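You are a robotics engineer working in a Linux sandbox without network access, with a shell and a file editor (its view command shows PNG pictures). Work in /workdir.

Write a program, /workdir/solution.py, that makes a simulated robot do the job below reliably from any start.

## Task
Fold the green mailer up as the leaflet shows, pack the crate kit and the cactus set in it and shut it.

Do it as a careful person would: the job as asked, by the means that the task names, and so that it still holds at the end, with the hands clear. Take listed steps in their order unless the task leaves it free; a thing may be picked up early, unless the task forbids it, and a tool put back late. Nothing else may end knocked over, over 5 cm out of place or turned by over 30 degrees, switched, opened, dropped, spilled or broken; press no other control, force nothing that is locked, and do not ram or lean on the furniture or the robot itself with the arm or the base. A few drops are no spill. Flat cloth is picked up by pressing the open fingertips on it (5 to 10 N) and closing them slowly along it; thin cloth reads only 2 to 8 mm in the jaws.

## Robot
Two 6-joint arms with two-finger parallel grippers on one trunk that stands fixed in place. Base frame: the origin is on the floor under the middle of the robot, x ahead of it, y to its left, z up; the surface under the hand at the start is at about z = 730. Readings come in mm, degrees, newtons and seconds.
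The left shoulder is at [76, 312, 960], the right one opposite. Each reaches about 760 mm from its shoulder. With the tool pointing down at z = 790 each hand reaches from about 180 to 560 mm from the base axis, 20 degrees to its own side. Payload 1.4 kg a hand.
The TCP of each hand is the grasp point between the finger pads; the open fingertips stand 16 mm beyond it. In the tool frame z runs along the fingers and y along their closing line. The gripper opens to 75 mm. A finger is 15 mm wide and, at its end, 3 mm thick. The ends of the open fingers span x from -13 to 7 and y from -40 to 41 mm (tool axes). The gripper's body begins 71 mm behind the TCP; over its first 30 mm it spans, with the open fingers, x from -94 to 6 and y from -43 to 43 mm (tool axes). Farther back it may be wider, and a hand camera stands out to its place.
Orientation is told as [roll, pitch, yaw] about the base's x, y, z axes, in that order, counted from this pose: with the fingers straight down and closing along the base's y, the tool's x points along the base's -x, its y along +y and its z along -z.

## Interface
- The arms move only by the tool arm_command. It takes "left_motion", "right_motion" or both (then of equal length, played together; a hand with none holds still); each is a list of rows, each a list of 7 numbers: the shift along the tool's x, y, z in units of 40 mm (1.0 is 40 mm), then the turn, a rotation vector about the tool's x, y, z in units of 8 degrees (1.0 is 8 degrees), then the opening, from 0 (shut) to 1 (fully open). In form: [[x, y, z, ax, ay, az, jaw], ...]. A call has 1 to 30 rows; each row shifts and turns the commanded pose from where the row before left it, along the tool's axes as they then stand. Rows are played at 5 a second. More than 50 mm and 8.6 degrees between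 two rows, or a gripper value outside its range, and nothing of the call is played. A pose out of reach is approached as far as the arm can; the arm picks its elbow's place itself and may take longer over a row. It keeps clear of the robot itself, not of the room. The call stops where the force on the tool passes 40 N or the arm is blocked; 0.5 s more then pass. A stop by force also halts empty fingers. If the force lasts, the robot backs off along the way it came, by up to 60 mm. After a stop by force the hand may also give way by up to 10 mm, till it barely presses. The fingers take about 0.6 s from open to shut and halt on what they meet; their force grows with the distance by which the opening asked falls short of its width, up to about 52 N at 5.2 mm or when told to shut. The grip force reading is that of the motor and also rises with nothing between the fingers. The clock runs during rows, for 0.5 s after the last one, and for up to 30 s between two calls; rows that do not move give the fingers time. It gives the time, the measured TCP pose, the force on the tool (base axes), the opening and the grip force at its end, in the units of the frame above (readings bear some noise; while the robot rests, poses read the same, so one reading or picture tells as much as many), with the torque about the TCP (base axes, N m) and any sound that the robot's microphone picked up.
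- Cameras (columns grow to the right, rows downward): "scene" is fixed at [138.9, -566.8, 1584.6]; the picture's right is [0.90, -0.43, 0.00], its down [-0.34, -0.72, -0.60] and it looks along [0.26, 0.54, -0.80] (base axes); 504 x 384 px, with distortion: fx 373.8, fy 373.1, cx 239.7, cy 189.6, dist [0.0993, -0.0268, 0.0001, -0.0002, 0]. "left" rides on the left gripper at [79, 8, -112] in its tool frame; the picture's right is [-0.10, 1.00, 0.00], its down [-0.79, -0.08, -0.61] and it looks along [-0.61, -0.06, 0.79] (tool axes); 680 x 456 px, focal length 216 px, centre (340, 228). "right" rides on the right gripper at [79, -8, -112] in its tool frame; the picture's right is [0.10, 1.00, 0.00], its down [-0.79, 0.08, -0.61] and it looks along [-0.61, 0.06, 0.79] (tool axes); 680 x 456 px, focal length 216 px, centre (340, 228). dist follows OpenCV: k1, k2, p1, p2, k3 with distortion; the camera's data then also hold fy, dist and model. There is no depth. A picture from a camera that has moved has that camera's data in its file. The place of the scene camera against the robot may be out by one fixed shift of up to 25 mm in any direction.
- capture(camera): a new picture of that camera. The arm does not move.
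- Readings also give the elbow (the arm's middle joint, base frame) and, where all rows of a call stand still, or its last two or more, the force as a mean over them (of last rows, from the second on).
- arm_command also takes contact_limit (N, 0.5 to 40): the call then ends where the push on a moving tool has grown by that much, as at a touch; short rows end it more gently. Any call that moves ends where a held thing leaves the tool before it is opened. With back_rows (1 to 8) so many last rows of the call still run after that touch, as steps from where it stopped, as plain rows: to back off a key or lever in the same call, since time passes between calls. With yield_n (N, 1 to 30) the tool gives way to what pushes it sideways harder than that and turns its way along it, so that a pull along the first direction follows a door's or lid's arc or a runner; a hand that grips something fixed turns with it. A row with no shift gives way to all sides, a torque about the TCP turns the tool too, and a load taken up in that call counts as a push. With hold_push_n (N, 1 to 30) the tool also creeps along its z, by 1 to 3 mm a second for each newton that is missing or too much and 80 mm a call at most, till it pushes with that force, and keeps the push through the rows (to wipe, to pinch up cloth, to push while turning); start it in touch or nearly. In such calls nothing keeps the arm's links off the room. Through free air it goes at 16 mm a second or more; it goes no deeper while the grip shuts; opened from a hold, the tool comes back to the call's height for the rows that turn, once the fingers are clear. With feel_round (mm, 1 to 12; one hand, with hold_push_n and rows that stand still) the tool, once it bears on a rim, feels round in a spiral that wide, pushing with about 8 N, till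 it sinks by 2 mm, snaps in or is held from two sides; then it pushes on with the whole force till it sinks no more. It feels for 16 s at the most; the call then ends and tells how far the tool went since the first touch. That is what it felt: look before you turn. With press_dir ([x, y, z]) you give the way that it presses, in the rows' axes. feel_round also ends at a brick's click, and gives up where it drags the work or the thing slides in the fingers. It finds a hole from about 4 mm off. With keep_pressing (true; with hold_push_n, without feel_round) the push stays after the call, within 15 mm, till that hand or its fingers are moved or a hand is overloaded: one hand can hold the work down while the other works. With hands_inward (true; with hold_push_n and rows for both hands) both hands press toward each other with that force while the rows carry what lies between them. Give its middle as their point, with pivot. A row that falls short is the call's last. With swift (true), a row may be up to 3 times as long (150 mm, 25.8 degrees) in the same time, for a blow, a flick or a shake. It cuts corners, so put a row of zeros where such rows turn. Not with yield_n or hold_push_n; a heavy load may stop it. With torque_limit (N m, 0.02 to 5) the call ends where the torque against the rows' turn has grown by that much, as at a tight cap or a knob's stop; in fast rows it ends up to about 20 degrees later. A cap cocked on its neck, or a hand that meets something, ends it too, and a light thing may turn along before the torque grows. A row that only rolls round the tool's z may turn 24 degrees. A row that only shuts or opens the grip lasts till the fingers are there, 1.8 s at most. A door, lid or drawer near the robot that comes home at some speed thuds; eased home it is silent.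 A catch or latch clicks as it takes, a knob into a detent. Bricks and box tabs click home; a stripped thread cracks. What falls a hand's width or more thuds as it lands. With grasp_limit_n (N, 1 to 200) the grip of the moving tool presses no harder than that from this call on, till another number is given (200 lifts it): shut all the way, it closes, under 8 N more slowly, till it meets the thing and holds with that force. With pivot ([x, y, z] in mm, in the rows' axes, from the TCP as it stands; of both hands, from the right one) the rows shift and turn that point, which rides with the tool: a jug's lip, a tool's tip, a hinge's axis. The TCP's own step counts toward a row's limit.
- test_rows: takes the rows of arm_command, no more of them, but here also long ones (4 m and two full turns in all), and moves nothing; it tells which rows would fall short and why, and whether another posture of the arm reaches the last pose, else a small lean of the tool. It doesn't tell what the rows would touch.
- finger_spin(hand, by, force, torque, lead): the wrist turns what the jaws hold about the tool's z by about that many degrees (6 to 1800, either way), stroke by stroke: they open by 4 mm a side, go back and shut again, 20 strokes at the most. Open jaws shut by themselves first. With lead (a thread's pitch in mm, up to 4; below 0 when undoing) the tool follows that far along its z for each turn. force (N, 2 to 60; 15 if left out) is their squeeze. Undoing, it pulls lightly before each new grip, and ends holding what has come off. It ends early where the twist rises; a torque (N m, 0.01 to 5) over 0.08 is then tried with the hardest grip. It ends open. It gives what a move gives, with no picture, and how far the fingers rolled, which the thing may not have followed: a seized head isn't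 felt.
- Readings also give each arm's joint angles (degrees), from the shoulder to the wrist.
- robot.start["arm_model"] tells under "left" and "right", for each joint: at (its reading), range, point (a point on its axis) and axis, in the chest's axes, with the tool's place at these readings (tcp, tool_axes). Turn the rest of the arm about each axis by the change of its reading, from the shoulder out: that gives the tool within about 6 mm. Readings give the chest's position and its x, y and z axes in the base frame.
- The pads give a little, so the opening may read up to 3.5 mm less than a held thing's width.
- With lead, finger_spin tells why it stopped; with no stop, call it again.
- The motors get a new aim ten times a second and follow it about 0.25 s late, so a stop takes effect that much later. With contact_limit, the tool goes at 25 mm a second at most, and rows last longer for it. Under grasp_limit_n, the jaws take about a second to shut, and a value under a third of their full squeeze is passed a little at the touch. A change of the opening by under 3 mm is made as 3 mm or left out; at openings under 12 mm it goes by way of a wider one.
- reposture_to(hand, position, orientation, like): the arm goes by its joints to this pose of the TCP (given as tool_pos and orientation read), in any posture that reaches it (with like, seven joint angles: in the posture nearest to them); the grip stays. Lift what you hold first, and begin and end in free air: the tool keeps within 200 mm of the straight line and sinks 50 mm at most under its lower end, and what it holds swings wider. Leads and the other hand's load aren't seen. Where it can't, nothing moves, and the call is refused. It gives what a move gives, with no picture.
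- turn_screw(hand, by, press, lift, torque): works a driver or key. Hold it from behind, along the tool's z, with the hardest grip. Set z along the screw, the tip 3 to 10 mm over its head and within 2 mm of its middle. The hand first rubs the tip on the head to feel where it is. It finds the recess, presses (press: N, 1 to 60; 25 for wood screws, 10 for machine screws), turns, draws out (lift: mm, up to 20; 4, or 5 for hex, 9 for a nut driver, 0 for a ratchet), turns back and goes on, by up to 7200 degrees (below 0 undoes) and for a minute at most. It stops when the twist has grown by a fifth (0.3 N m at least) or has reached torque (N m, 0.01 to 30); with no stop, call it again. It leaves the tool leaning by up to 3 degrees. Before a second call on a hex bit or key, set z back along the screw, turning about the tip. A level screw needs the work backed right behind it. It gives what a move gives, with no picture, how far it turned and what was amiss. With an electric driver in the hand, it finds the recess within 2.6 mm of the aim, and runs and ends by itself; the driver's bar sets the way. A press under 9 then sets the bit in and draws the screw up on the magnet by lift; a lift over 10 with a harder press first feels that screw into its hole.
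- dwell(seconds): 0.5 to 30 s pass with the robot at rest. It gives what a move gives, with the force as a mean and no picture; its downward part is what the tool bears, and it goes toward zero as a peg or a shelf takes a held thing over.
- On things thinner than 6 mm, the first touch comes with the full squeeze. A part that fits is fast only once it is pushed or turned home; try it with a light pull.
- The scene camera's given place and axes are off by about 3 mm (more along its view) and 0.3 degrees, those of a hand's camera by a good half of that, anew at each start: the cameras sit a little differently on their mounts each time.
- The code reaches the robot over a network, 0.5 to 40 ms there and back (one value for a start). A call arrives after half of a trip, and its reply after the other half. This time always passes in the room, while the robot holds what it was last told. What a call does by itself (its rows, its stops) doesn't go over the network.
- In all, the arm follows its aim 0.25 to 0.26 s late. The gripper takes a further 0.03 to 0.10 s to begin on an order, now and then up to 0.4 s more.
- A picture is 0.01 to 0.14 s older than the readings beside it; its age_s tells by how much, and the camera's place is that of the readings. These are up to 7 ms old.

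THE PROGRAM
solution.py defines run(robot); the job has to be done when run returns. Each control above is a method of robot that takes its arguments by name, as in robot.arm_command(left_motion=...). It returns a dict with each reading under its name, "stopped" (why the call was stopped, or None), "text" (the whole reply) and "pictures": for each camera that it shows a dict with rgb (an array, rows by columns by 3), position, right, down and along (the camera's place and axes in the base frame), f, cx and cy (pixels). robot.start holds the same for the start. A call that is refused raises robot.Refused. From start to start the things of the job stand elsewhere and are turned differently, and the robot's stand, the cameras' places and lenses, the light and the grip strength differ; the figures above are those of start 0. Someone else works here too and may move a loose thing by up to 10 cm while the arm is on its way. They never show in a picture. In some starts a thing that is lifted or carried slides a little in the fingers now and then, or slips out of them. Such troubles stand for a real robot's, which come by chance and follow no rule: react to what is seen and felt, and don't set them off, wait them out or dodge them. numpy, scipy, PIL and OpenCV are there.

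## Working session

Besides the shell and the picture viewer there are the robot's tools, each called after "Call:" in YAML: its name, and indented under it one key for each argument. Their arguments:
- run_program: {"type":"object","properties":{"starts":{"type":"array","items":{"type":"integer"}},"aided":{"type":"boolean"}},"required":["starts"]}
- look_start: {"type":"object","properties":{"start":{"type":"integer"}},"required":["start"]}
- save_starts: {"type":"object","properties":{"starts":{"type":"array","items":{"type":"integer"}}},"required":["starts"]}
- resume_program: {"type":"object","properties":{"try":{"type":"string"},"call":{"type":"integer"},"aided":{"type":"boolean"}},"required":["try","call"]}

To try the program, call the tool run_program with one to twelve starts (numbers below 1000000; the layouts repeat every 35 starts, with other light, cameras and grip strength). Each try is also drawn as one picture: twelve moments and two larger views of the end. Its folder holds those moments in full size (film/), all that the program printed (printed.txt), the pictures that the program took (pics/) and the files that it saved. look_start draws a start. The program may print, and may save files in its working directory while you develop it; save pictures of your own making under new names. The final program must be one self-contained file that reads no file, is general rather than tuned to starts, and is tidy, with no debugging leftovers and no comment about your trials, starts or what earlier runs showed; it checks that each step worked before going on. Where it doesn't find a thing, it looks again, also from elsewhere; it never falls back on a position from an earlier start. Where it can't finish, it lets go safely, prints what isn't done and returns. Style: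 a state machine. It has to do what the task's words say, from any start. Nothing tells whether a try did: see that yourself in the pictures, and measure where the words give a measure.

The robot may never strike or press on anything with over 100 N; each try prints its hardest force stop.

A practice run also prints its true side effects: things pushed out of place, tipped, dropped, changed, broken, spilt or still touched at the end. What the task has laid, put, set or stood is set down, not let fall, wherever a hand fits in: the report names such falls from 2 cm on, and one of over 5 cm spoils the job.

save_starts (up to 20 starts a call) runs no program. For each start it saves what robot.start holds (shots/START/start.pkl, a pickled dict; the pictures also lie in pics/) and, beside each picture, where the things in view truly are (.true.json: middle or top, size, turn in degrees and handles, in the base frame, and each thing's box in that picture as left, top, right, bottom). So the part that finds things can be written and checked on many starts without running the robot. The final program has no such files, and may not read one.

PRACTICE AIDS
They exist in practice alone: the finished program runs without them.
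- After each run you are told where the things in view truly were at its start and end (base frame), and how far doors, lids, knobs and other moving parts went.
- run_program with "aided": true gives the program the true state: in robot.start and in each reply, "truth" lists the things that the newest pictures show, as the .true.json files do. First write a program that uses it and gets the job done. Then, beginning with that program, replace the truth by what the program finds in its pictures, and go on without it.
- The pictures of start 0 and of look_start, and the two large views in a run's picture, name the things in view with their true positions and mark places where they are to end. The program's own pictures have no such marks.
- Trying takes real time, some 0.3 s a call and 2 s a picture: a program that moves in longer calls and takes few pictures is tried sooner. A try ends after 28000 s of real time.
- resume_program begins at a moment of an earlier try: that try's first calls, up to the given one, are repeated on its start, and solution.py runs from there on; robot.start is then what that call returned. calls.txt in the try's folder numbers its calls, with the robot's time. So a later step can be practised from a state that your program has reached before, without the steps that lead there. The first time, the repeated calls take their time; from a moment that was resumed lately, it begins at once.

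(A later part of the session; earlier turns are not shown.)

```bash
cd /workdir && wc -l src/*.py && cat src/a_core.py src/e_hand.py
```

```text
   405 src/a_core.py
    99 src/b_view.py
   262 src/c_model.py
   103 src/c_pack.py
    57 src/d_cal.py
    98 src/dev.py
    37 src/dry_dev.py
   143 src/e_hand.py
   121 src/f_job.py
   129 src/g_1.py
   121 src/g_2.py
    62 src/g_3.py
   115 src/g_4.py
   178 src/g_5.py
   136 src/g_6.py
   117 src/g_7.py
     3 src/x.py
    33 src/x1.py
    17 src/x2.py
    27 src/x3.py
     7 src/x4.py
    12 src/x5.py
  2282 total
"""Folds a roll-end mailer, packs two small boxes in it and shuts it."""
import re
from collections import namedtuple
from contextlib import suppress
from functools import partial

import cv2
import numpy as np
from scipy.optimize import least_squares, minimize

# ---------------------------------------------------------------- geometry
TABLE_Z = 730.0
TIP = 16.0  # the fingertips stand this far beyond the TCP
DOWN = np.diag([-1.0, 1.0, -1.0])
EX, EY, EZ = np.eye(3)
HANDS = ("left", "right")


class Trouble(Exception):
    """A step that did not work."""


def vec(*a):
    return np.array(a, float)


def unit(v):
    v = np.asarray(v, float)
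    return v / np.linalg.norm(v)


def rotv(v):
    """Rotation matrix of a rotation vector in radians."""
    return cv2.Rodrigues(np.asarray(v, float))[0]


def logm(R):
    return cv2.Rodrigues(np.ascontiguousarray(R))[0].ravel()


def turn(axis, deg):
    return rotv(np.asarray(axis, float) * np.radians(deg))


def from_rpy(r, p, y):
    return turn(EZ, y) @ turn(EY, p) @ turn(EX, r) @ DOWN


def to_rpy(R):
    M = R @ DOWN.T
    return np.degrees([np.arctan2(M[2, 1], M[2, 2]), -np.arcsin(M[2, 0]), np.arctan2(M[1, 0], M[0, 0])])


def sin(deg):
    return np.sin(np.radians(deg))


def cos(deg):
    return np.cos(np.radians(deg))


def wrap(deg):
    return (deg + 180.0) % 360.0 - 180.0


def tool_frame(along, back):
    """Tool axes: fingers along `along`, the camera's side toward `back`."""
    z = unit(along)
    x = unit(np.asarray(back, float) - z * (z @ back))
    return np.column_stack([x, np.cross(z, x), z])


# ---------------------------------------------------------------- one arm
JOINTS = [0, 1, 3, 4, 5, 6]
GAIN = vec(80, 80, 80, 10, 10, 10)  # N m per radian
LAG = vec(0.17, 0.6, 0.3, 0.25, 0.35, 0.2)  # degrees that friction holds a joint back
# points on the gripper's body and its camera, from the fingertips; they keep ahead of or above the robot's stand
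BODY = np.vstack([np.mgrid[-96:9:26, -46:47:23, -120:-84:35].reshape(3, -1).T, np.mgrid[6:103:24, -24:25:24, -160:-111:48].reshape(3, -1).T])
STAND_X, STAND_Z = 190.0, 880.0
# calibration: joint offsets, camera shift and turn, sag under weight, backlash
CAL_MEAN = np.r_[np.zeros(12), 0, 0.03, 0.08, 0.35, 0.1, 0, -0.12, np.zeros(5)]
CAL_SPREAD = np.r_[[2.0] * 6, [1.5] * 3, [0.2] * 3, 0.01, 0.03, 0.06, 0.2, 0.2, 0.01, [0.08] * 6]


class Arm:
    """Kinematics of one arm, with the difference between read and true pose."""

    def __init__(self, start, side):
        model = start["arm_model"][side]
        chest = np.array(start["chest position"], float)
        self.side = side
        self.sign = 1 if side == "left" else -1
        self.q0 = np.array(model["at"])[JOINTS]
        self.limits = np.array(model["range"])[JOINTS]
        self.points = np.array(model["point"])[JOINTS] + chest
        self.axes = np.array([unit(a) for a in np.array(model["axis"])[JOINTS]])
        self.tcp0 = np.array(model["tcp"]) + chest
        u, _, vt = np.linalg.svd(np.array(model["tool_axes"]).T)
        self.rot0 = u @ vt
        self.cal = CAL_MEAN.copy()
        self.way = np.zeros(6)  # the way that each joint last went
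        self.lag = LAG.copy()
        self.jaw = 1.0
        self.q = self.q0.copy()
        self.read(start)
        self.sync()

    def chain(self, q):
        R, t = np.eye(3), np.zeros(3)
        points, axes = np.zeros((6, 3)), np.zeros((6, 3))
        for i in range(6):
            points[i], axes[i] = R @ self.points[i] + t, R @ self.axes[i]
            step = rotv(self.axes[i] * np.radians(q[i] - self.q0[i]))
            t = t + R @ (self.points[i] - step @ self.points[i])
            R = R @ step
        return R @ self.tcp0 + t, R @ self.rot0, points, axes

    def fk(self, q):
        return self.chain(q)[:2]

    def ik(self, p, R, q=None):
        """Joint angles for a TCP pose, or None."""
        if q is None:
            d = p - self.points[0]
            q = vec(-self.sign * np.degrees(np.arctan2(d[1], d[0])), 45, 70, 50, 90, 0)
            Rq = self.fk(q)[1]
            q[5] = self.sign * np.degrees(np.arctan2(R[:, 0] @ Rq[:, 1], R[:, 0] @ Rq[:, 0])) * (Rq[:, 2] @ self.chain(q)[3][5]) * self.sign
        q = np.array(q, float)
        for _ in range(40):
            pc, Rc, points, axes = self.chain(q)
            err = np.r_[p - pc, 200 * logm(R @ Rc.T)]
            if np.abs(err).max() < 0.02:
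                return q
            jac = np.vstack([np.cross(axes, pc - points).T, 200 * axes.T])
            dq = np.degrees(np.linalg.solve(jac.T @ jac + 25 * np.eye(6), jac.T @ err))
            q = q + dq * min(1.0, 25 / np.abs(dq).max())
        return None

    def margin(self, q):
        """Degrees from the nearest joint limit."""
        if q is None:
            return -99.0
        return min((q - self.limits[:, 0]).min(), (self.limits[:, 1] - q).min())

    def weight_torque(self, q):
        p, R, pts, axes = self.chain(q)
        middles = [(pts[1] + pts[2]) / 2, (pts[2] + pts[3]) / 2, pts[4], p - R @ vec(40, 0, 110)]
        torque = np.zeros(6)
        for middle, kg, n in zip(middles, (1.3, 1.0, 0.8, 0.7), (2, 3, 4, 6)):
            d = middle - pts[:n]
            torque[:n] += 0.0098 * kg * (d[:, 0] * axes[:n, 1] - d[:, 1] * axes[:n, 0])
        return torque

    def slack(self, q, way, cal=None, torque=None):
        """True minus read joint angles."""
        cal = self.cal if cal is None else cal
        torque = self.weight_torque(q) if torque is None else torque
        return cal[:6] + cal[12:18] * torque + cal[18:24] * way

    def read(self, reply):
        s = self.side
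        self.read_pose = np.array(reply[s + "_tool_pos"], float), from_rpy(*reply[s + "_orientation"])
        rough = np.array(reply[s + "_joint angles"], float)[JOINTS]
        fine = self.ik(*self.read_pose, rough)
        self.q = rough if fine is None else (rough + fine) / 2
        self.gap = reply[s + "_finger_gap"]
        self.force = np.array(reply[s + "_wrist_force"], float)

    def sync(self):
        """Takes the commanded pose to be where the arm is."""
        self.cmd = self.read_pose
        self.q_cmd = self.q.copy()
        self.q_aim = self.q.copy()
        self.push = np.zeros(4)
        self.trim = np.zeros(6)  # how far the commands lead, to bear an unforeseen load

    def pose(self):
        """True place of the fingertips and the tool's axes."""
        return self.pose_at(self.q)

    def pose_at(self, q):
        p, R = self.fk(q + self.slack(q, self.way))
        return p + TIP * R[:, 2], R

    def aim(self):
        return self.pose_at(self.q_aim)

    def hulls(self, whole):
        """Corner points of convex pieces that enclose the hand, or the whole arm."""
        tip, R = self.pose()

        def slab(x0, x1, y0, y1, z):
            return [tip + R @ vec(x, y, -z) for x in (x0, x1) for y in (y0, y1)]

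        half = self.gap / 2
        out = [slab(-96, 8, -46, 46, 85) + slab(-96, 8, -46, 46, 120), slab(-80, -8, -36, 36, 120) + slab(-80, -8, -36, 36, 175)]
        for s in (-1, 1):
            knee = slab(-28, 7, s * half, s * (half + 13), 35)
            out += [slab(-8, 7, s * half, s * (half + 4), -1) + knee, knee + slab(-90, 7, s * half * 0.3, s * (half * 0.3 + 34), 85)]
        if self.jaw == 0 and self.gap > 30:  # a pack in the fingers
            out.append(slab(-52, 52, -half - 3, half + 3, -28) + slab(-52, 52, -half - 3, half + 3, 30))
        if whole:
            out.append(slab(-20, 102, -24, 24, 112) + slab(-20, 102, -24, 24, 160))
            joints = self.chain(self.q + self.cal[:6])[2]
            ball = 55 * np.vstack([np.eye(3), -np.eye(3), np.mgrid[-1:2:2, -1:2:2, -1:2:2].reshape(3, -1).T * 0.58])
            out += [np.vstack([a + ball, b + ball]) for a, b in zip(joints, joints[1:])]
        return [np.array(points) for points in out]

    def solve(self, tip, R, q=None):
        """Joint readings at which the fingertips truly have this pose, or None."""
        q = self.ik(tip - TIP * R[:, 2], R, q)
        if q is None:
            return None
        return q - self.slack(q - self.slack(q, self.way), self.way)

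    def reach(self, tip, R):
        """How much room a pose leaves to the joints' limits, to a straight elbow, to the table and to the stand."""
        q, (x, _, z) = self.solve(tip, R), (tip + BODY @ R.T).T
        if q is None:
            return -99.0
        return min(self.margin(q), q[2] / 3, z.min() - TABLE_Z, np.maximum(x - STAND_X, z - STAND_Z).min() / 2)

    def reaching(self, tip, pitch=0.0, twist=np.eye(3)):
        """Tool axes that point away from the shoulder, pitched no farther than it takes to get there; or None."""
        bearing = np.degrees(np.arctan2(*(tip - self.points[0])[1::-1]))
        tools = (turn(EZ, bearing) @ turn(EY, pitch - more) @ twist @ DOWN for more in range(0, 65, 5))
        return next((R for R in tools if self.reach(tip, R) > 8), None)

    def row(self, q, push, jaw):
        """The next row: aims at joint angles q, ahead of friction, pushing with `push` newtons."""
        self.way = np.clip(self.way + (q - self.q_aim) / 0.1, -1, 1)
        self.q_aim, self.push, self.jaw = q, push, jaw
        return self.row_to(q + self.way * self.lag + self.trim + self.wind_up(q, push))

    def wind_up(self, q, push):
        if not push.any():
            return np.zeros(6)
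        p, R, points, axes = self.chain(q)
        spot = p + TIP * R[:, 2] + push[3] * R[:, 1]
        return np.degrees(np.cross(axes, spot - points) @ push[:3] / 1000 / GAIN)

    def row_to(self, q_cmd):
        q_cmd = np.clip(q_cmd, self.limits[:, 0] + 0.5, self.limits[:, 1] - 0.5)
        p0, R0 = self.cmd
        p, R = self.fk(q_cmd)
        shift, spin = R0.T @ (p - p0), np.degrees(logm(R0.T @ R))
        share = min(1.0, 49 / max(np.linalg.norm(shift), 1e-9), 8.5 / max(np.linalg.norm(spin), 1e-9))
        shift, spin = shift * share, spin * share
        self.cmd = p0 + R0 @ shift, R0 @ rotv(np.radians(spin))
        self.q_cmd = q_cmd
        return [float(x) for x in (*(shift / 40), *(spin / 8), self.jaw)]

    def learn_lag(self):
        """At rest in free air: notes how far each joint stays behind its command."""
        seen = np.clip((self.q_cmd - self.q) * self.way, 0.4 * LAG, 1.8 * LAG)
        moved = (np.abs(self.way) > 0.99) & (np.abs(self.q_aim - self.q) < 0.8)
        self.lag += 0.15 * moved * (seen - self.lag)

    def mend_row(self):
        """A row that takes out what is left between aim and reading."""
        err = self.q_aim - self.q
        q_cmd = self.q_cmd.copy()
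        for j in np.flatnonzero(np.abs(err) > vec(0.06, 0.06, 0.07, 0.12, 0.15, 0.3)):
            way = np.sign(err[j])
            if way * (self.q_cmd[j] - self.q[j]) > 0.5 * self.lag[j]:
                q_cmd[j] += err[j]
            else:
                q_cmd[j] = self.q_aim[j] + 0.9 * way * self.lag[j]
            self.way[j] = way
        return self.row_to(q_cmd)


class Way:
    """A waypoint: fingertips' place, tool axes, and how to get there."""

    def __init__(self, tip=None, R=None, jaw=None, push=None, speed=30.0, rows=1, joints=False):
        self.tip, self.R, self.jaw, self.push = tip, R, jaw, push
        self.speed, self.rows, self.joints = speed, rows, joints


# ---------------------------------------------------------------- both arms
class Rig:
    """Plays waypoints on both arms."""

    def __init__(self, robot):
        self.robot = robot
        self.reply = robot.start
        self.arm = {side: Arm(robot.start, side) for side in HANDS}
        self.clicks = 0
        self.scene_mend = None

    def plan(self, arm, ways):
        """Joint angles, push and opening for each row of a list of waypoints."""
        steps = []
        q, push, jaw = arm.q_aim, arm.push, arm.jaw
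        tip, R = arm.aim()
        for way in ways:
            tip1 = tip if way.tip is None else np.asarray(way.tip, float)
            R1 = R if way.R is None else way.R
            push1 = push if way.push is None else np.r_[way.push, 0.0][:4]
            jaw1 = jaw if way.jaw is None else way.jaw
            spin = logm(R.T @ R1)
            n = max(way.rows, np.linalg.norm(tip1 - tip) / way.speed,
                    np.degrees(np.linalg.norm(spin)) / min(7.0, way.speed * 0.6))
            q_from, q_to = q, arm.solve(tip1, R1) if way.joints else None
            if way.joints:
                if arm.margin(q_to) < 1:
                    raise Trouble("the %s hand cannot reach %s" % (arm.side, np.round(tip1)))
                poses = [arm.fk(q + (q_to - q) * k / 8) for k in range(9)]
                n = max([n] + [8 * max(np.linalg.norm(b[0] - a[0]) / way.speed,
                                       np.degrees(np.linalg.norm(logm(a[1].T @ b[1]))) / 7)
                               for a, b in zip(poses, poses[1:])])
            n = int(np.ceil(n - 1e-6))
            for k in range(1, n + 1):
                s = k / n
                if way.joints:
                    q = q_from + (q_to - q_from) * s
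                elif way.tip is not None or way.R is not None:
                    q = arm.solve(tip + (tip1 - tip) * s, R @ rotv(spin * s), q)
                    if arm.margin(q) < 0.5:
                        raise Trouble("the %s hand cannot reach %s" % (arm.side, np.round(tip1)))
                steps.append((q, push + (push1 - push) * s, jaw + (jaw1 - jaw) * s))
            tip, R, push, jaw = tip1, R1, push1, jaw1
        return steps

    def take_in(self, reply):
        self.reply = reply
        self.clicks += reply["text"].count("click")
        for arm in self.arm.values():
            arm.read(reply)

    def send(self, rows, carrying=False, **options):
        """Plays rows and tells how many were done: fewer if the fingers lost touch or a pose was just missed."""
        self.take_in(self.robot.arm_command(**{side + "_motion": r for side, r in rows.items()}, **options))
        stop, text = self.reply["stopped"], self.reply["text"]
        short = re.search(r"row (\d+):[^)]*short by ([\d.]+) mm and ([\d.]+)", text)
        if not stop and not short:
            return max(len(r) for r in rows.values())
        if not stop:
            for side in HANDS:
                (self.halt if side in rows else self.anchor)(side)
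            if max(float(short[2]), float(short[3])) > 7:
                raise Trouble("a pose is out of reach")
            return int(short[1])
        for arm in self.arm.values():  # a stop resets the commanded poses of both arms
            arm.cmd = arm.read_pose
        for side in rows:
            self.arm[side].sync()
        if carrying or "left the tool" not in stop:
            raise Trouble("a move was cut short: " + stop)
        for side in set(HANDS) - set(rows):
            self.send({side: [self.arm[side].row_to(self.arm[side].q_cmd) for _ in range(3)]})
        return int(re.search(r"stopped in row (\d+)", text + "stopped in row 1")[1]) - 1

    def move(self, left=(), right=(), free=False, **options):
        """Plays the waypoints; `free` says that the hands end in free air, `carrying` that a thing must stay in them."""
        plans = {side: self.plan(self.arm[side], ways) for side, ways in zip(HANDS, (left, right)) if ways}
        first, total, stops = 0, max(len(p) for p in plans.values()), 0
        while first < total:
            count = min(30, total - first)
            rows = {}
            for side, steps in plans.items():
                arm = self.arm[side]
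                if first < len(steps):
                    part = [arm.row(*step) for step in steps[first:first + count]]
                    rows[side] = part + [[0.0] * 6 + [arm.jaw]] * (count - len(part))
            done = self.send(rows, **options)
            first, stops = first + done, stops + (done < count)
            if stops > 10:
                raise Trouble("a move keeps being cut short")
        if free:
            for side in plans:
                self.arm[side].learn_lag()

    def go(self, side, *ways, **options):
        self.move(**{side: ways}, **options)

    def settle(self, *sides, within=0.8, tries=3):
        """In free air: corrects until the fingertips are where they were aimed."""
        for _ in range(tries):
            off = [s for s in sides if np.linalg.norm(self.arm[s].pose()[0] - self.arm[s].aim()[0]) > within]
            if not off:
                return
            self.send({s: [self.arm[s].mend_row()] for s in off})

    def anchor(self, side):
        """Gives the commanded pose outright, since rows only tell its changes and their errors add up."""
        place, R = self.arm[side].cmd
        with suppress(self.robot.Refused):
            self.take_in(self.robot.reposture_to(hand=side, position=place.tolist(), orientation=to_rpy(R).tolist(),
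                                                 like=self.reply[side + "_joint angles"]))

    def halt(self, side):
        """Lets an arm stay where it is, without pushing."""
        self.arm[side].sync()
        self.anchor(side)

    def wait(self, seconds):
        self.take_in(self.robot.dwell(seconds=seconds))

    def picture(self, name):
        return self.robot.capture(camera=name)["pictures"][name]

    def look(self, name):
        return View(name, self.picture(name), self.arm, self.scene_mend)


# ---------------------------------------------------------------- a hand at work on the mailer
OPEN = 75.0
NO_PUSH = (0, 0, 0)


def lean(pitch=0.0, roll=0.0, spin=0.0):
    """Tool axes in a hand's own box axes: the body leans to the front by pitch and outward by roll;
    spin takes the camera from the front to the outside."""
    return turn(EY, roll) @ turn(EX, pitch) @ turn(EZ, spin) @ tool_frame(-EZ, -EY)


def heel(R):
    """How far a fingertip's lowest corner lies under its middle."""
    return 6.0 * abs(R[2, 0]) + 3.0 * abs(R[2, 1])


def bear(R, force):
    """A push on the table that leans a little the way the fingers point, which the wrist bears more stiffly."""
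    return force * vec(0.4 * R[0, 2], 0.4 * R[1, 2], -1)


class Hand:
    """Moves one arm in the mailer's axes, with u counted toward the arm's own side."""

    def __init__(self, rig, side, box):
        self.rig, self.side, self.box = rig, side, box
        self.arm = rig.arm[side]
        self.flip = vec(SIGN[side], 1, 1)
        self.R, self.gap = lean(), OPEN
        self.rest = vec(270, self.arm.sign * 380, 900)

    def to(self, spot=None, R=None, gap=None, push=None, finger=0, shut=False, **how):
        """A waypoint for the fingertips' middle, or for the outer (1) or inner (-1) finger's pad."""
        self.R = self.R if R is None else R
        self.gap = self.gap if gap is None else gap
        way = Way(jaw=0.0 if shut else None if gap is None else min(1.0, gap / OPEN), **how)
        if spot is not None:
            way.tip = self.box.at(*(self.flip * (spot + self.R[:, 1] * finger * self.gap / 2)))
            way.R = self.box.R @ (self.flip[:, None] * self.R * vec(1, self.flip[0], 1))
        if push is not None:
            way.push = np.r_[self.box.toward(*(self.flip * push)), -self.flip[0] * finger * self.gap / 2]
        return way

    def on(self, name, u, v, off=0.0, angles=()):
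        """A point `off` mm outside a panel's outer face, and the way into that face; u, v as on the flat blank."""
        R, p = Mailer((0, 0, 0), {**self.box.angle, **dict(angles)}).frames()[name]
        return self.flip * (R @ (self.flip * (u, v, -off)) + p - TABLE_Z * EZ), self.flip * R[:, 2]

    def go(self, *ways, **options):
        self.rig.go(self.side, *ways, **options)

    def where(self, finger=0):
        tip, R = self.arm.pose()
        return self.flip * self.box.local(tip - R[:, 1] * self.flip[0] * finger * self.arm.gap / 2)

    def axes(self):
        """The tool's true axes, in the hand's own box axes."""
        return self.flip[:, None] * (self.box.R.T @ self.arm.pose()[1]) * vec(1, self.flip[0], 1)

    def trace(self, ways, step=2):
        """Follows waypoints under load, leaning harder where the tool stays behind."""
        arm = self.arm
        for k in range(0, len(ways), step):
            self.go(*ways[k:k + step])
            most = np.degrees(vec(3.0, 3.0, 3.0, 1.2, 1.0, 0.4) / GAIN)
            arm.trim = np.clip(arm.trim + 0.6 * (arm.q_aim - arm.q), -most, most)

    def follow(self, ways, within=5.0, tries=3):
        """Goes from waypoint to waypoint under load, each till it is reached; tells how far off the last one it is."""
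        for way in ways:
            for _ in range(tries):
                self.trace([way])
                off = np.linalg.norm(self.arm.pose()[0] - way.tip)
                if off < within:
                    break
        return off

    def ease(self):
        """Stops pushing."""
        self.arm.trim = np.zeros(6)
        self.go(self.to(push=NO_PUSH, rows=2))

    def rise(self, height):
        """Stops pushing and goes straight up to this height, if it is lower."""
        self.arm.trim = np.zeros(6)
        tip = self.arm.aim()[0]
        top = vec(*tip[:2], max(tip[2], TABLE_Z + height))
        return [Way(push=NO_PUSH, rows=2 if self.arm.push.any() else 1), Way(top, speed=15)]

    def back(self, distance):
        """A waypoint straight back along the fingers from where the hand is aimed."""
        tip, R = self.arm.aim()
        return Way(tip - distance * R[:, 2], speed=15)

    def travel(self, spot, R, gap, height, finger=0):
        """Waypoints up to a height, across, and to a place in free air."""
        over = self.to(vec(spot[0], spot[1], max(height, spot[2])), R, gap, finger=finger)
        over.joints = np.linalg.norm(over.tip - self.arm.aim()[0]) > 150
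        return self.rise(height) + [over, self.to(spot, finger=finger, speed=15)]

    def press(self, u, v, R, gap, force, height=40):
        """Presses the card on the table."""
        w = CARD + heel(R)
        self.go(*self.travel(vec(u, v, w + 12), R, gap, height), self.to(vec(u, v, w), speed=5),
                self.to(push=bear(R, force), rows=3))

    def parked(self):
        return np.linalg.norm(self.arm.aim()[0] - self.rest) < 30

    def park(self, height=120):
        if not self.parked():
            self.go(*self.rise(height), Way(self.rest, DOWN, joints=True), free=True, grasp_limit_n=200)
            self.rig.anchor(self.side)

    def peel(self, crease, way, length, R, top, press, ahead):
        """Raises a flat flap: one finger stands by its crease, the other pinches its edge, and the hand rolls.
        The hand presses down with `press` newtons and toward the crease with `ahead`."""
        way, inset = vec(*way, 0), 9.0
        axis, span = np.cross(way, EZ), length + inset
        foot = 1 if R[:, 1] @ way > 0 else -1
        pivot = vec(*crease, CARD + heel(R)) - inset * way
        level = turn(axis, -1 - np.degrees(CARD / span)) @ R
        push, stand = bear(R, press) - ahead * way, bear(R, press) - (ahead - 2) * way
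        self.go(*self.travel(pivot + 6 * EZ, level, span + 6, 40, foot), free=True)
        self.rig.settle(self.side)
        self.go(self.to(pivot, finger=foot, speed=4), self.to(push=stand, finger=0.6 * foot, rows=3))
        self.go(self.to(pivot, gap=span, finger=foot, shut=True), self.to(push=push, finger=0.6 * foot, rows=6),
                grasp_limit_n=0.5 * press)
        rep("pinch %.1f" % self.rig.reply[self.side + "_grasp_force"], self, finger=foot)
        ways = []
        for angle in (1.5, 3, 4.5, 6, 9, *np.linspace(14, top, 5)):
            chord = vec(inset + length * cos(angle), length * sin(angle))
            rolled = turn(axis, np.degrees(np.arctan2(*chord[::-1]))) @ level
            ways.append(self.to(pivot + EZ * 2 * sin(angle), rolled, np.hypot(*chord), push, foot, shut=True, speed=10))
        self.go(*ways)
        rep("rolled", self, finger=foot)
        if self.arm.gap > span - 16:
            self.rig.wait(4)
        self.go(self.to(push=stand, finger=foot, gap=min(OPEN, span + 8)), self.to(rows=3), self.to(push=NO_PUSH, rows=3),
                self.to(pivot + 45 * EZ, turn(axis, 0.5 * top) @ R, finger=foot, speed=15))
        self.go(self.to(), grasp_limit_n=200)
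```

```bash
cd /workdir && cat src/f_job.py src/g_1*.py
```

```text
# ---------------------------------------------------------------- the job
# Calibration views: shift from the blank's middle (ahead, to the own side, up), then roll, pitch and spin.
VIEWS = [(0, 110, 110, 0, -20, -60), (-20, 40, 60, 15, -20, -20), (0, -30, 70, -20, -25, 20),
         (20, 20, 110, 0, -5, 60), (70, 60, 60, 25, -25, 50), (-50, 130, 50, -25, 0, 0), (40, 120, 130, 20, -35, -40)]
MIDDLE = (0, 60, 0)
WEIGHT, GYRATION = vec(0, 50, 0), 120.0  # where the flat blank's weight lies, and how widely it is spread
PUSHES = [(182, -51, 0, 1), (-182, 51, 0, -1), (75, 218, -1, 0), (-132, -72, 1, 0)]  # edges that turn it left, and the way to push
# Views in search of a pack: the hand's place (ahead, to its own side), pitch and opening, and the middle of what it searches.
SEARCHES = [(450, 230, -18, 1, (530, 170)), (560, 190, -35, 1, (640, 120)), (330, 230, -5, 0, (410, 170)), (520, 300, -25, 0, (600, 220))]
DEEP, SIDELONG = (28, 22), (42, 50)  # grips on the front wall: the fingertips' height, and the hand's lean
OVER_SIDE = vec(0, -24, 62)  # from where the hand comes down on a side wall
# A state of the job: what it does, the creases that it moves, the test that it worked, how often it may be tried,
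# and whether the standing mailer has to be in the middle for it.
State = namedtuple("State", "name action ranges worked tries at_home", defaults=(None, None, 4, True))


class Job:
    def __init__(self, robot):
        self.rig = Rig(robot)
        self.mishaps = (Trouble, robot.Refused)
        self.box = Mailer((420, 0, 0))
        self.packs, self.views = packs(), []
        self.edge = None  # the table surely reaches this near
        self.flat_place = self.home = None  # where both hands reach all of the flat blank, and of the standing mailer
        self.back_set, self.locked, self.packed = False, set(), []
        self.heard = 0  # clicks before the side now worked on was raised
        self.holder = None  # the hand that last held the mailer steady
        self.set_down = None  # while something is held aloft: the hand, and the waypoints that put it down
        self.left, self.right = (Hand(self.rig, side, self.box) for side in HANDS)

    def pair(self, side):
        """The hand on that side, and the other one."""
        return (self.left, self.right) if side == "left" else (self.right, self.left)

    def find(self):
        homes = {hand.side: [Way(hand.rest, DOWN, jaw=0, joints=True)] for hand in (self.left, self.right)}
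        self.rig.move(**homes, free=True)
        self.rig.scene_mend = None
        view = self.rig.look("scene")
        self.box.search([view], 250, 180)
        share, first = self.box.fit([view]), Mailer(self.box.place)
        if share < LIKELY:
            self.look_around()
        self.calibrate(first.place if share > SURE else None)
        after = Mailer(first.place)
        still = after.fit([View("scene", self.rig.picture("scene"), self.rig.arm)])
        note("stayed", first.place, after.place, share, still)
        if share > LIKELY and (still < 0.7 * share or np.abs((after.place - first.place) * (1, 1, 3)).max() > 10):
            raise Trouble("the blank moved while it was measured")
        self.edge = self.box.place[0] - 120
        nearest = np.clip(self.box.at(*MIDDLE)[0] - 15, 345, 365)  # nor is it pushed far beyond where it lay
        self.flat_place = vec(np.clip(self.edge + 65, nearest, 405), 0, -90)
        self.home = vec(np.clip(self.edge + 45, 402, 415), 0, -90)

    def look_around(self):
        """Searches the whole table for the mailer with the hands' cameras."""
        for hand in (self.left, self.right):
            hand.go(*hand.rise(170), Way(vec(400, 170 * hand.arm.sign, 930), from_rpy(0, -10, 0), joints=True), free=True)
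            view, seen = self.rig.look(hand.side), Mailer((420, 0, 0), self.box.angle)
            hand.park()
            seen.search([view], 250, 180)
            if seen.fit([view]) > LIKELY:
                self.box.place = seen.place
                return
        raise Trouble("the mailer is not in sight")

    def calibrate(self, rough):
        shots, touches = [], []
        for arm in self.rig.arm.values():
            arm.cal = CAL_MEAN.copy()
        for hand in (self.left, self.right):
            arm, s = hand.arm, hand.arm.sign
            for dx, dy, dz, roll, pitch, spin in VIEWS:
                tip = np.maximum(self.box.at(0, 0, dz), (350, -999, 0)) + vec(dx, s * dy, 0)
                R = arm.reaching(tip, pitch, turn(EX, s * roll) @ turn(EZ, s * spin))
                if R is None:
                    continue
                hand.go(Way(tip, R, joints=True), free=True)
                view, seen = self.rig.look(hand.side), Mailer(self.box.place)
                seen.search([view], 60, 12)
                matches = lock_on(view, seen)
                if matches:
                    shots.append((view, matches))
            self.box.place = calibrate(self.rig.arm, shots, touches, self.box.place, rough)
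            if sum(view.arm is arm for view, _ in shots) < 4:
                raise Trouble("the %s camera's views of the blank do not agree" % hand.side)
            for ahead, aside, spin in ((0, 40, -25), (-10, 110, 30)):
                spot = self.card_near(np.maximum(self.box.at(0, 0, 0), (350, -999, 0)) + vec(ahead, s * aside, 0))
                R = arm.reaching(spot + 30 * EZ, 0, turn(EZ, s * spin))
                if R is None:
                    continue
                hand.go(Way(spot + 30 * EZ, R, joints=True), Way(spot - 10 * EZ, speed=8))
                touches.append((hand.side, arm.q.copy(), arm.way.copy(), TABLE_Z + CARD + heel(R) - 0.25 * arm.force[2]))
                hand.go(Way(spot + 30 * EZ))
            hand.park(60)
        self.box.place = calibrate(self.rig.arm, shots, touches, self.box.place, rough)
        view = self.rig.look("scene")
        R, p = view.R, view.p
        seen = Mailer(self.box.place)
        seen.search([view], 60, 6)
        seen.fit([view])
        view.p = p + self.box.at(0, 0, 0) - seen.at(0, 0, 0)
        if lock_on(view, self.box, shift=15, tilt=1.5):
            self.rig.scene_mend = view.R @ R.T, view.p - p

    def card_near(self, point):
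        """The nearest place that is well inside the flat blank."""
        u, v, _ = self.box.local(point)
        spots = [self.box.at(np.clip(u, -180, 180), np.clip(v, -25, 25), 0),
                 self.box.at(np.clip(u, -55, 55), np.clip(v, -80, 220), 0)]
        return min(spots, key=lambda p: np.linalg.norm(p - point))

    def observe(self, cameras, ranges=(), shift=10.0):
        """Takes pictures and finds the mailer's place and the creases named in `ranges`."""
        self.views = views = [self.rig.look(name) for name in cameras]
        note("before", views=views, job=self, quiet=True)
        share = self.box.locate(views, dict(ranges), shift, SURE if len(views) > 1 else LIKELY + 0.05)
        note("seen", "".join(c[0] for c in cameras), share, job=self, ranges=ranges)
        return share

    def stroke(self, paths, costs, gap, press):
        """Slides the fingertips along the path on the table that suits best; gives the hand and the path's number."""
        choices = []
        for number, (path, cost) in enumerate(zip(paths, costs)):
            x, y, _ = np.transpose(path)
            cost += max(0.0, self.edge + 15 - x.min()) + 0.05 * max(0.0, np.abs(y).max() - 200) + 0.02 * abs(x[0] - 330)
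            for hand in (self.left, self.right):
                for yaw in range(-90, 91, 45):
                    for pitch in (-30, -20, -10, 0, 10):
                        R = from_rpy(0, pitch, yaw)
                        room = min(15, *(hand.arm.reach(p, R) for p in (path[0] + 40 * EZ, path[0], path[-1] + 40 * EZ)))
                        ease = room - 50 * (room < 4) - 0.1 * abs(pitch) - 0.03 * abs(yaw) + 0.01 * hand.arm.sign * y[0]
                        choices.append((ease - cost, len(choices), hand, R, number))
        _, _, hand, R, number = max(choices)
        path = [p + EZ * heel(R) for p in paths[number]]
        self.pair(hand.side)[1].park()
        push = np.r_[unit(path[-1] - path[0])[:2] * 0.35 * press, -press]
        hand.go(*hand.rise(40), Way(path[0] + 40 * EZ, R, jaw=gap / OPEN, joints=True), Way(path[0], speed=10),
                Way(push=(0, 0, -press), rows=3), *[Way(p, push=push, speed=8) for p in path[1:]], Way(rows=1))
        note("stroke", hand.side, number, to_rpy(R), path[0], path[-1], hand.arm.pose()[0])
        here = np.r_[hand.arm.pose()[0][:2], path[-1][2]]
        hand.go(Way(here, push=(0, 0, -0.7 * press), rows=2), Way(push=NO_PUSH, rows=2), Way(here + 30 * EZ, speed=15))
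        return hand, number

    def drag(self, shift):
        """Drags the blank under two fingertips, which slip a little."""
        shift = np.r_[shift, 0] * min(1.1, 90 / np.linalg.norm(shift))
        first = self.box.at(0, 10, CARD) - shift / 4
        hand, _ = self.stroke([[first, first + shift]], [0.0], 70, 12)
        self.box.place = self.box.place + shift * 0.75
        return hand

    def swing(self, spin, middle, doubts):
        """Turns the blank by pushing one of its edges, best one that takes its middle toward the place wanted."""
        box, paths, ends, s = self.box, [], [], np.sign(spin)
        for u, v, *way in PUSHES:
            spot, way = vec(s * u, v, 0), vec(s * way[0], way[1], 0)
            centre = box.at(*(WEIGHT + GYRATION ** 2 / np.cross(spot - WEIGHT, way)[2] * np.cross(EZ, way)))
            paths.append([centre + turn(EZ, t) @ (box.at(*spot) - centre) for t in np.linspace(-3 * s, spin + 2.5 * s, 5)])
            ends.append(Mailer(np.r_[(centre + turn(EZ, spin) @ (box.at(0, 0, 0) - centre))[:2], box.place[2] + spin]))
        hand, number = self.stroke(paths, doubts + [0.15 * np.linalg.norm(end.at(*MIDDLE) - middle) for end in ends], 0, 4)
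        box.place = ends[number].place
        return hand, number

    def overlook(self, hand):
        """Finds the flat blank from above."""
        x, y, _ = self.box.at(*MIDDLE)
        tip = vec(np.clip(x - 70, 340, 420), np.clip(y, -60, 60) + 60 * hand.arm.sign, TABLE_Z + 110)
        hand.go(Way(tip, hand.arm.reaching(tip, -10), joints=True), free=True)
        self.views = [self.rig.look(hand.side)]
        self.box.search(self.views, 48, 16)
        share = self.box.fit(self.views)
        note("moved", share, views=self.views, job=self)
        if share < SURE:
            raise Trouble("the blank is not where it was slid to")

    def bring(self, goal, slack=1):
        """Slides the flat blank to a place, turning it about its middle; wide turns are made midway between the packs."""
        between = np.clip(np.mean([pack.place[1] for pack in self.packs]), -110, 110)
        doubts = np.zeros(len(PUSHES))
        for _ in range(30):
            spin = wrap(goal[2] - self.box.place[2])
            middle = Mailer(goal).at(*MIDDLE) + EY * between * (abs(spin) > 45)
            shift = (middle - self.box.at(*MIDDLE))[:2]
            if np.linalg.norm(shift) > (40 if abs(spin) > 3 * slack else 12 * slack):
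                self.overlook(self.drag(shift))
            elif abs(spin) > 3 * slack:
                hand, number = self.swing(np.clip(spin, -24, 24), middle, doubts)
                self.overlook(hand)
                doubts[number] += 8 * (abs(wrap(goal[2] - spin - self.box.place[2])) < 0.3 * min(abs(spin), 24))
            else:
                return
        raise Trouble("the blank does not slide into place")

    def fold_front(self):
        if self.box.angle["front"] < 20:
            self.bring(self.flat_place, 2 if self.box.place[0] > 345 else 1)
        if self.box.angle["front"] < 11:
            self.peel_front()
        self.flip_front()

    def peel_front(self):
        actor, R = self.right, lean(0, 25, 90)
        self.left.park()
        actor.go(*actor.travel(vec(60, -80, 50), R, OPEN, 60), free=True)
        self.observe(["right"])
        ahead = np.interp(self.box.place[0], (335, 368), (6, 2))  # keeps the arm's aim off the robot's stand
        actor.peel((58, -HALF_V), (0, -1), FRONT_V - HALF_V, R, 48, 23, ahead)
        self.box.angle["front"] = 14
        self.observe(["right"], {"front": (0, 40)})
        if self.box.angle["front"] < 9:
            raise Trouble("the front wall does not lift")

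    def flip_front(self):
        actor, holder, box = self.right, self.left, self.box
        R = lean(8, 28, 90)
        holder.press(60, 24, lean(3), OPEN, 24, 75)

        def contact(angle):
            out, over = vec(0, -cos(angle), sin(angle)), vec(0, sin(angle), cos(angle))
            hinge = vec(60, -HALF_V, CARD / 2)
            if angle < 80:
                spot = hinge + 57.5 * out - 15 * EZ + vec(0, 2, 0)
                spot[2] = max(spot[2], heel(R) + 0.5)
            else:
                spot = hinge + 43 * out - 1.5 * over - EZ * heel(R) * cos(angle)
            return spot, 3.6 * over - out * np.interp(angle, (30, 60), (5, 0))

        first = box.angle["front"]
        spot, push = contact(first)
        actor.go(*actor.travel(spot + vec(0, -7, 0), R, OPEN, 45 + 0.5 * first, -1), actor.to(spot, finger=-1, speed=4),
                 actor.to(push=vec(0, 5, 0), finger=-1, rows=2))
        rep("at edge", actor, holder, finger=-1)
        angles = [t for t in (25, 35, 45, 55, 65, 80, 95, 110, 125, 136, 146) if t > first]
        actor.go(*[actor.to(spot, R, push=push, finger=-1, speed=8) for spot, push in map(contact, angles)])
        aim = angles[-1]
        for _ in range(5):  # as far as the ears let it go without bending back
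            _, v, w = actor.where(-1)
            aim += np.clip(2 * (138.5 - np.degrees(np.arctan2(w - CARD / 2, -v - HALF_V))), -4, min(8, 166 - aim))
            actor.go(actor.to(contact(aim)[0], finger=-1, rows=3))
        note("aim", aim)
        self.rig.wait(13)
        rep("held", actor, holder, finger=-1)
        box.angle["front"] = 85
        actor.go(*[actor.to(contact(t)[0], push=NO_PUSH, finger=-1, speed=12) for t in (140, 120, 100, 80)],
                 actor.to(vec(60, -75, 60), finger=-1))
        holder.park()
        actor.park()
```

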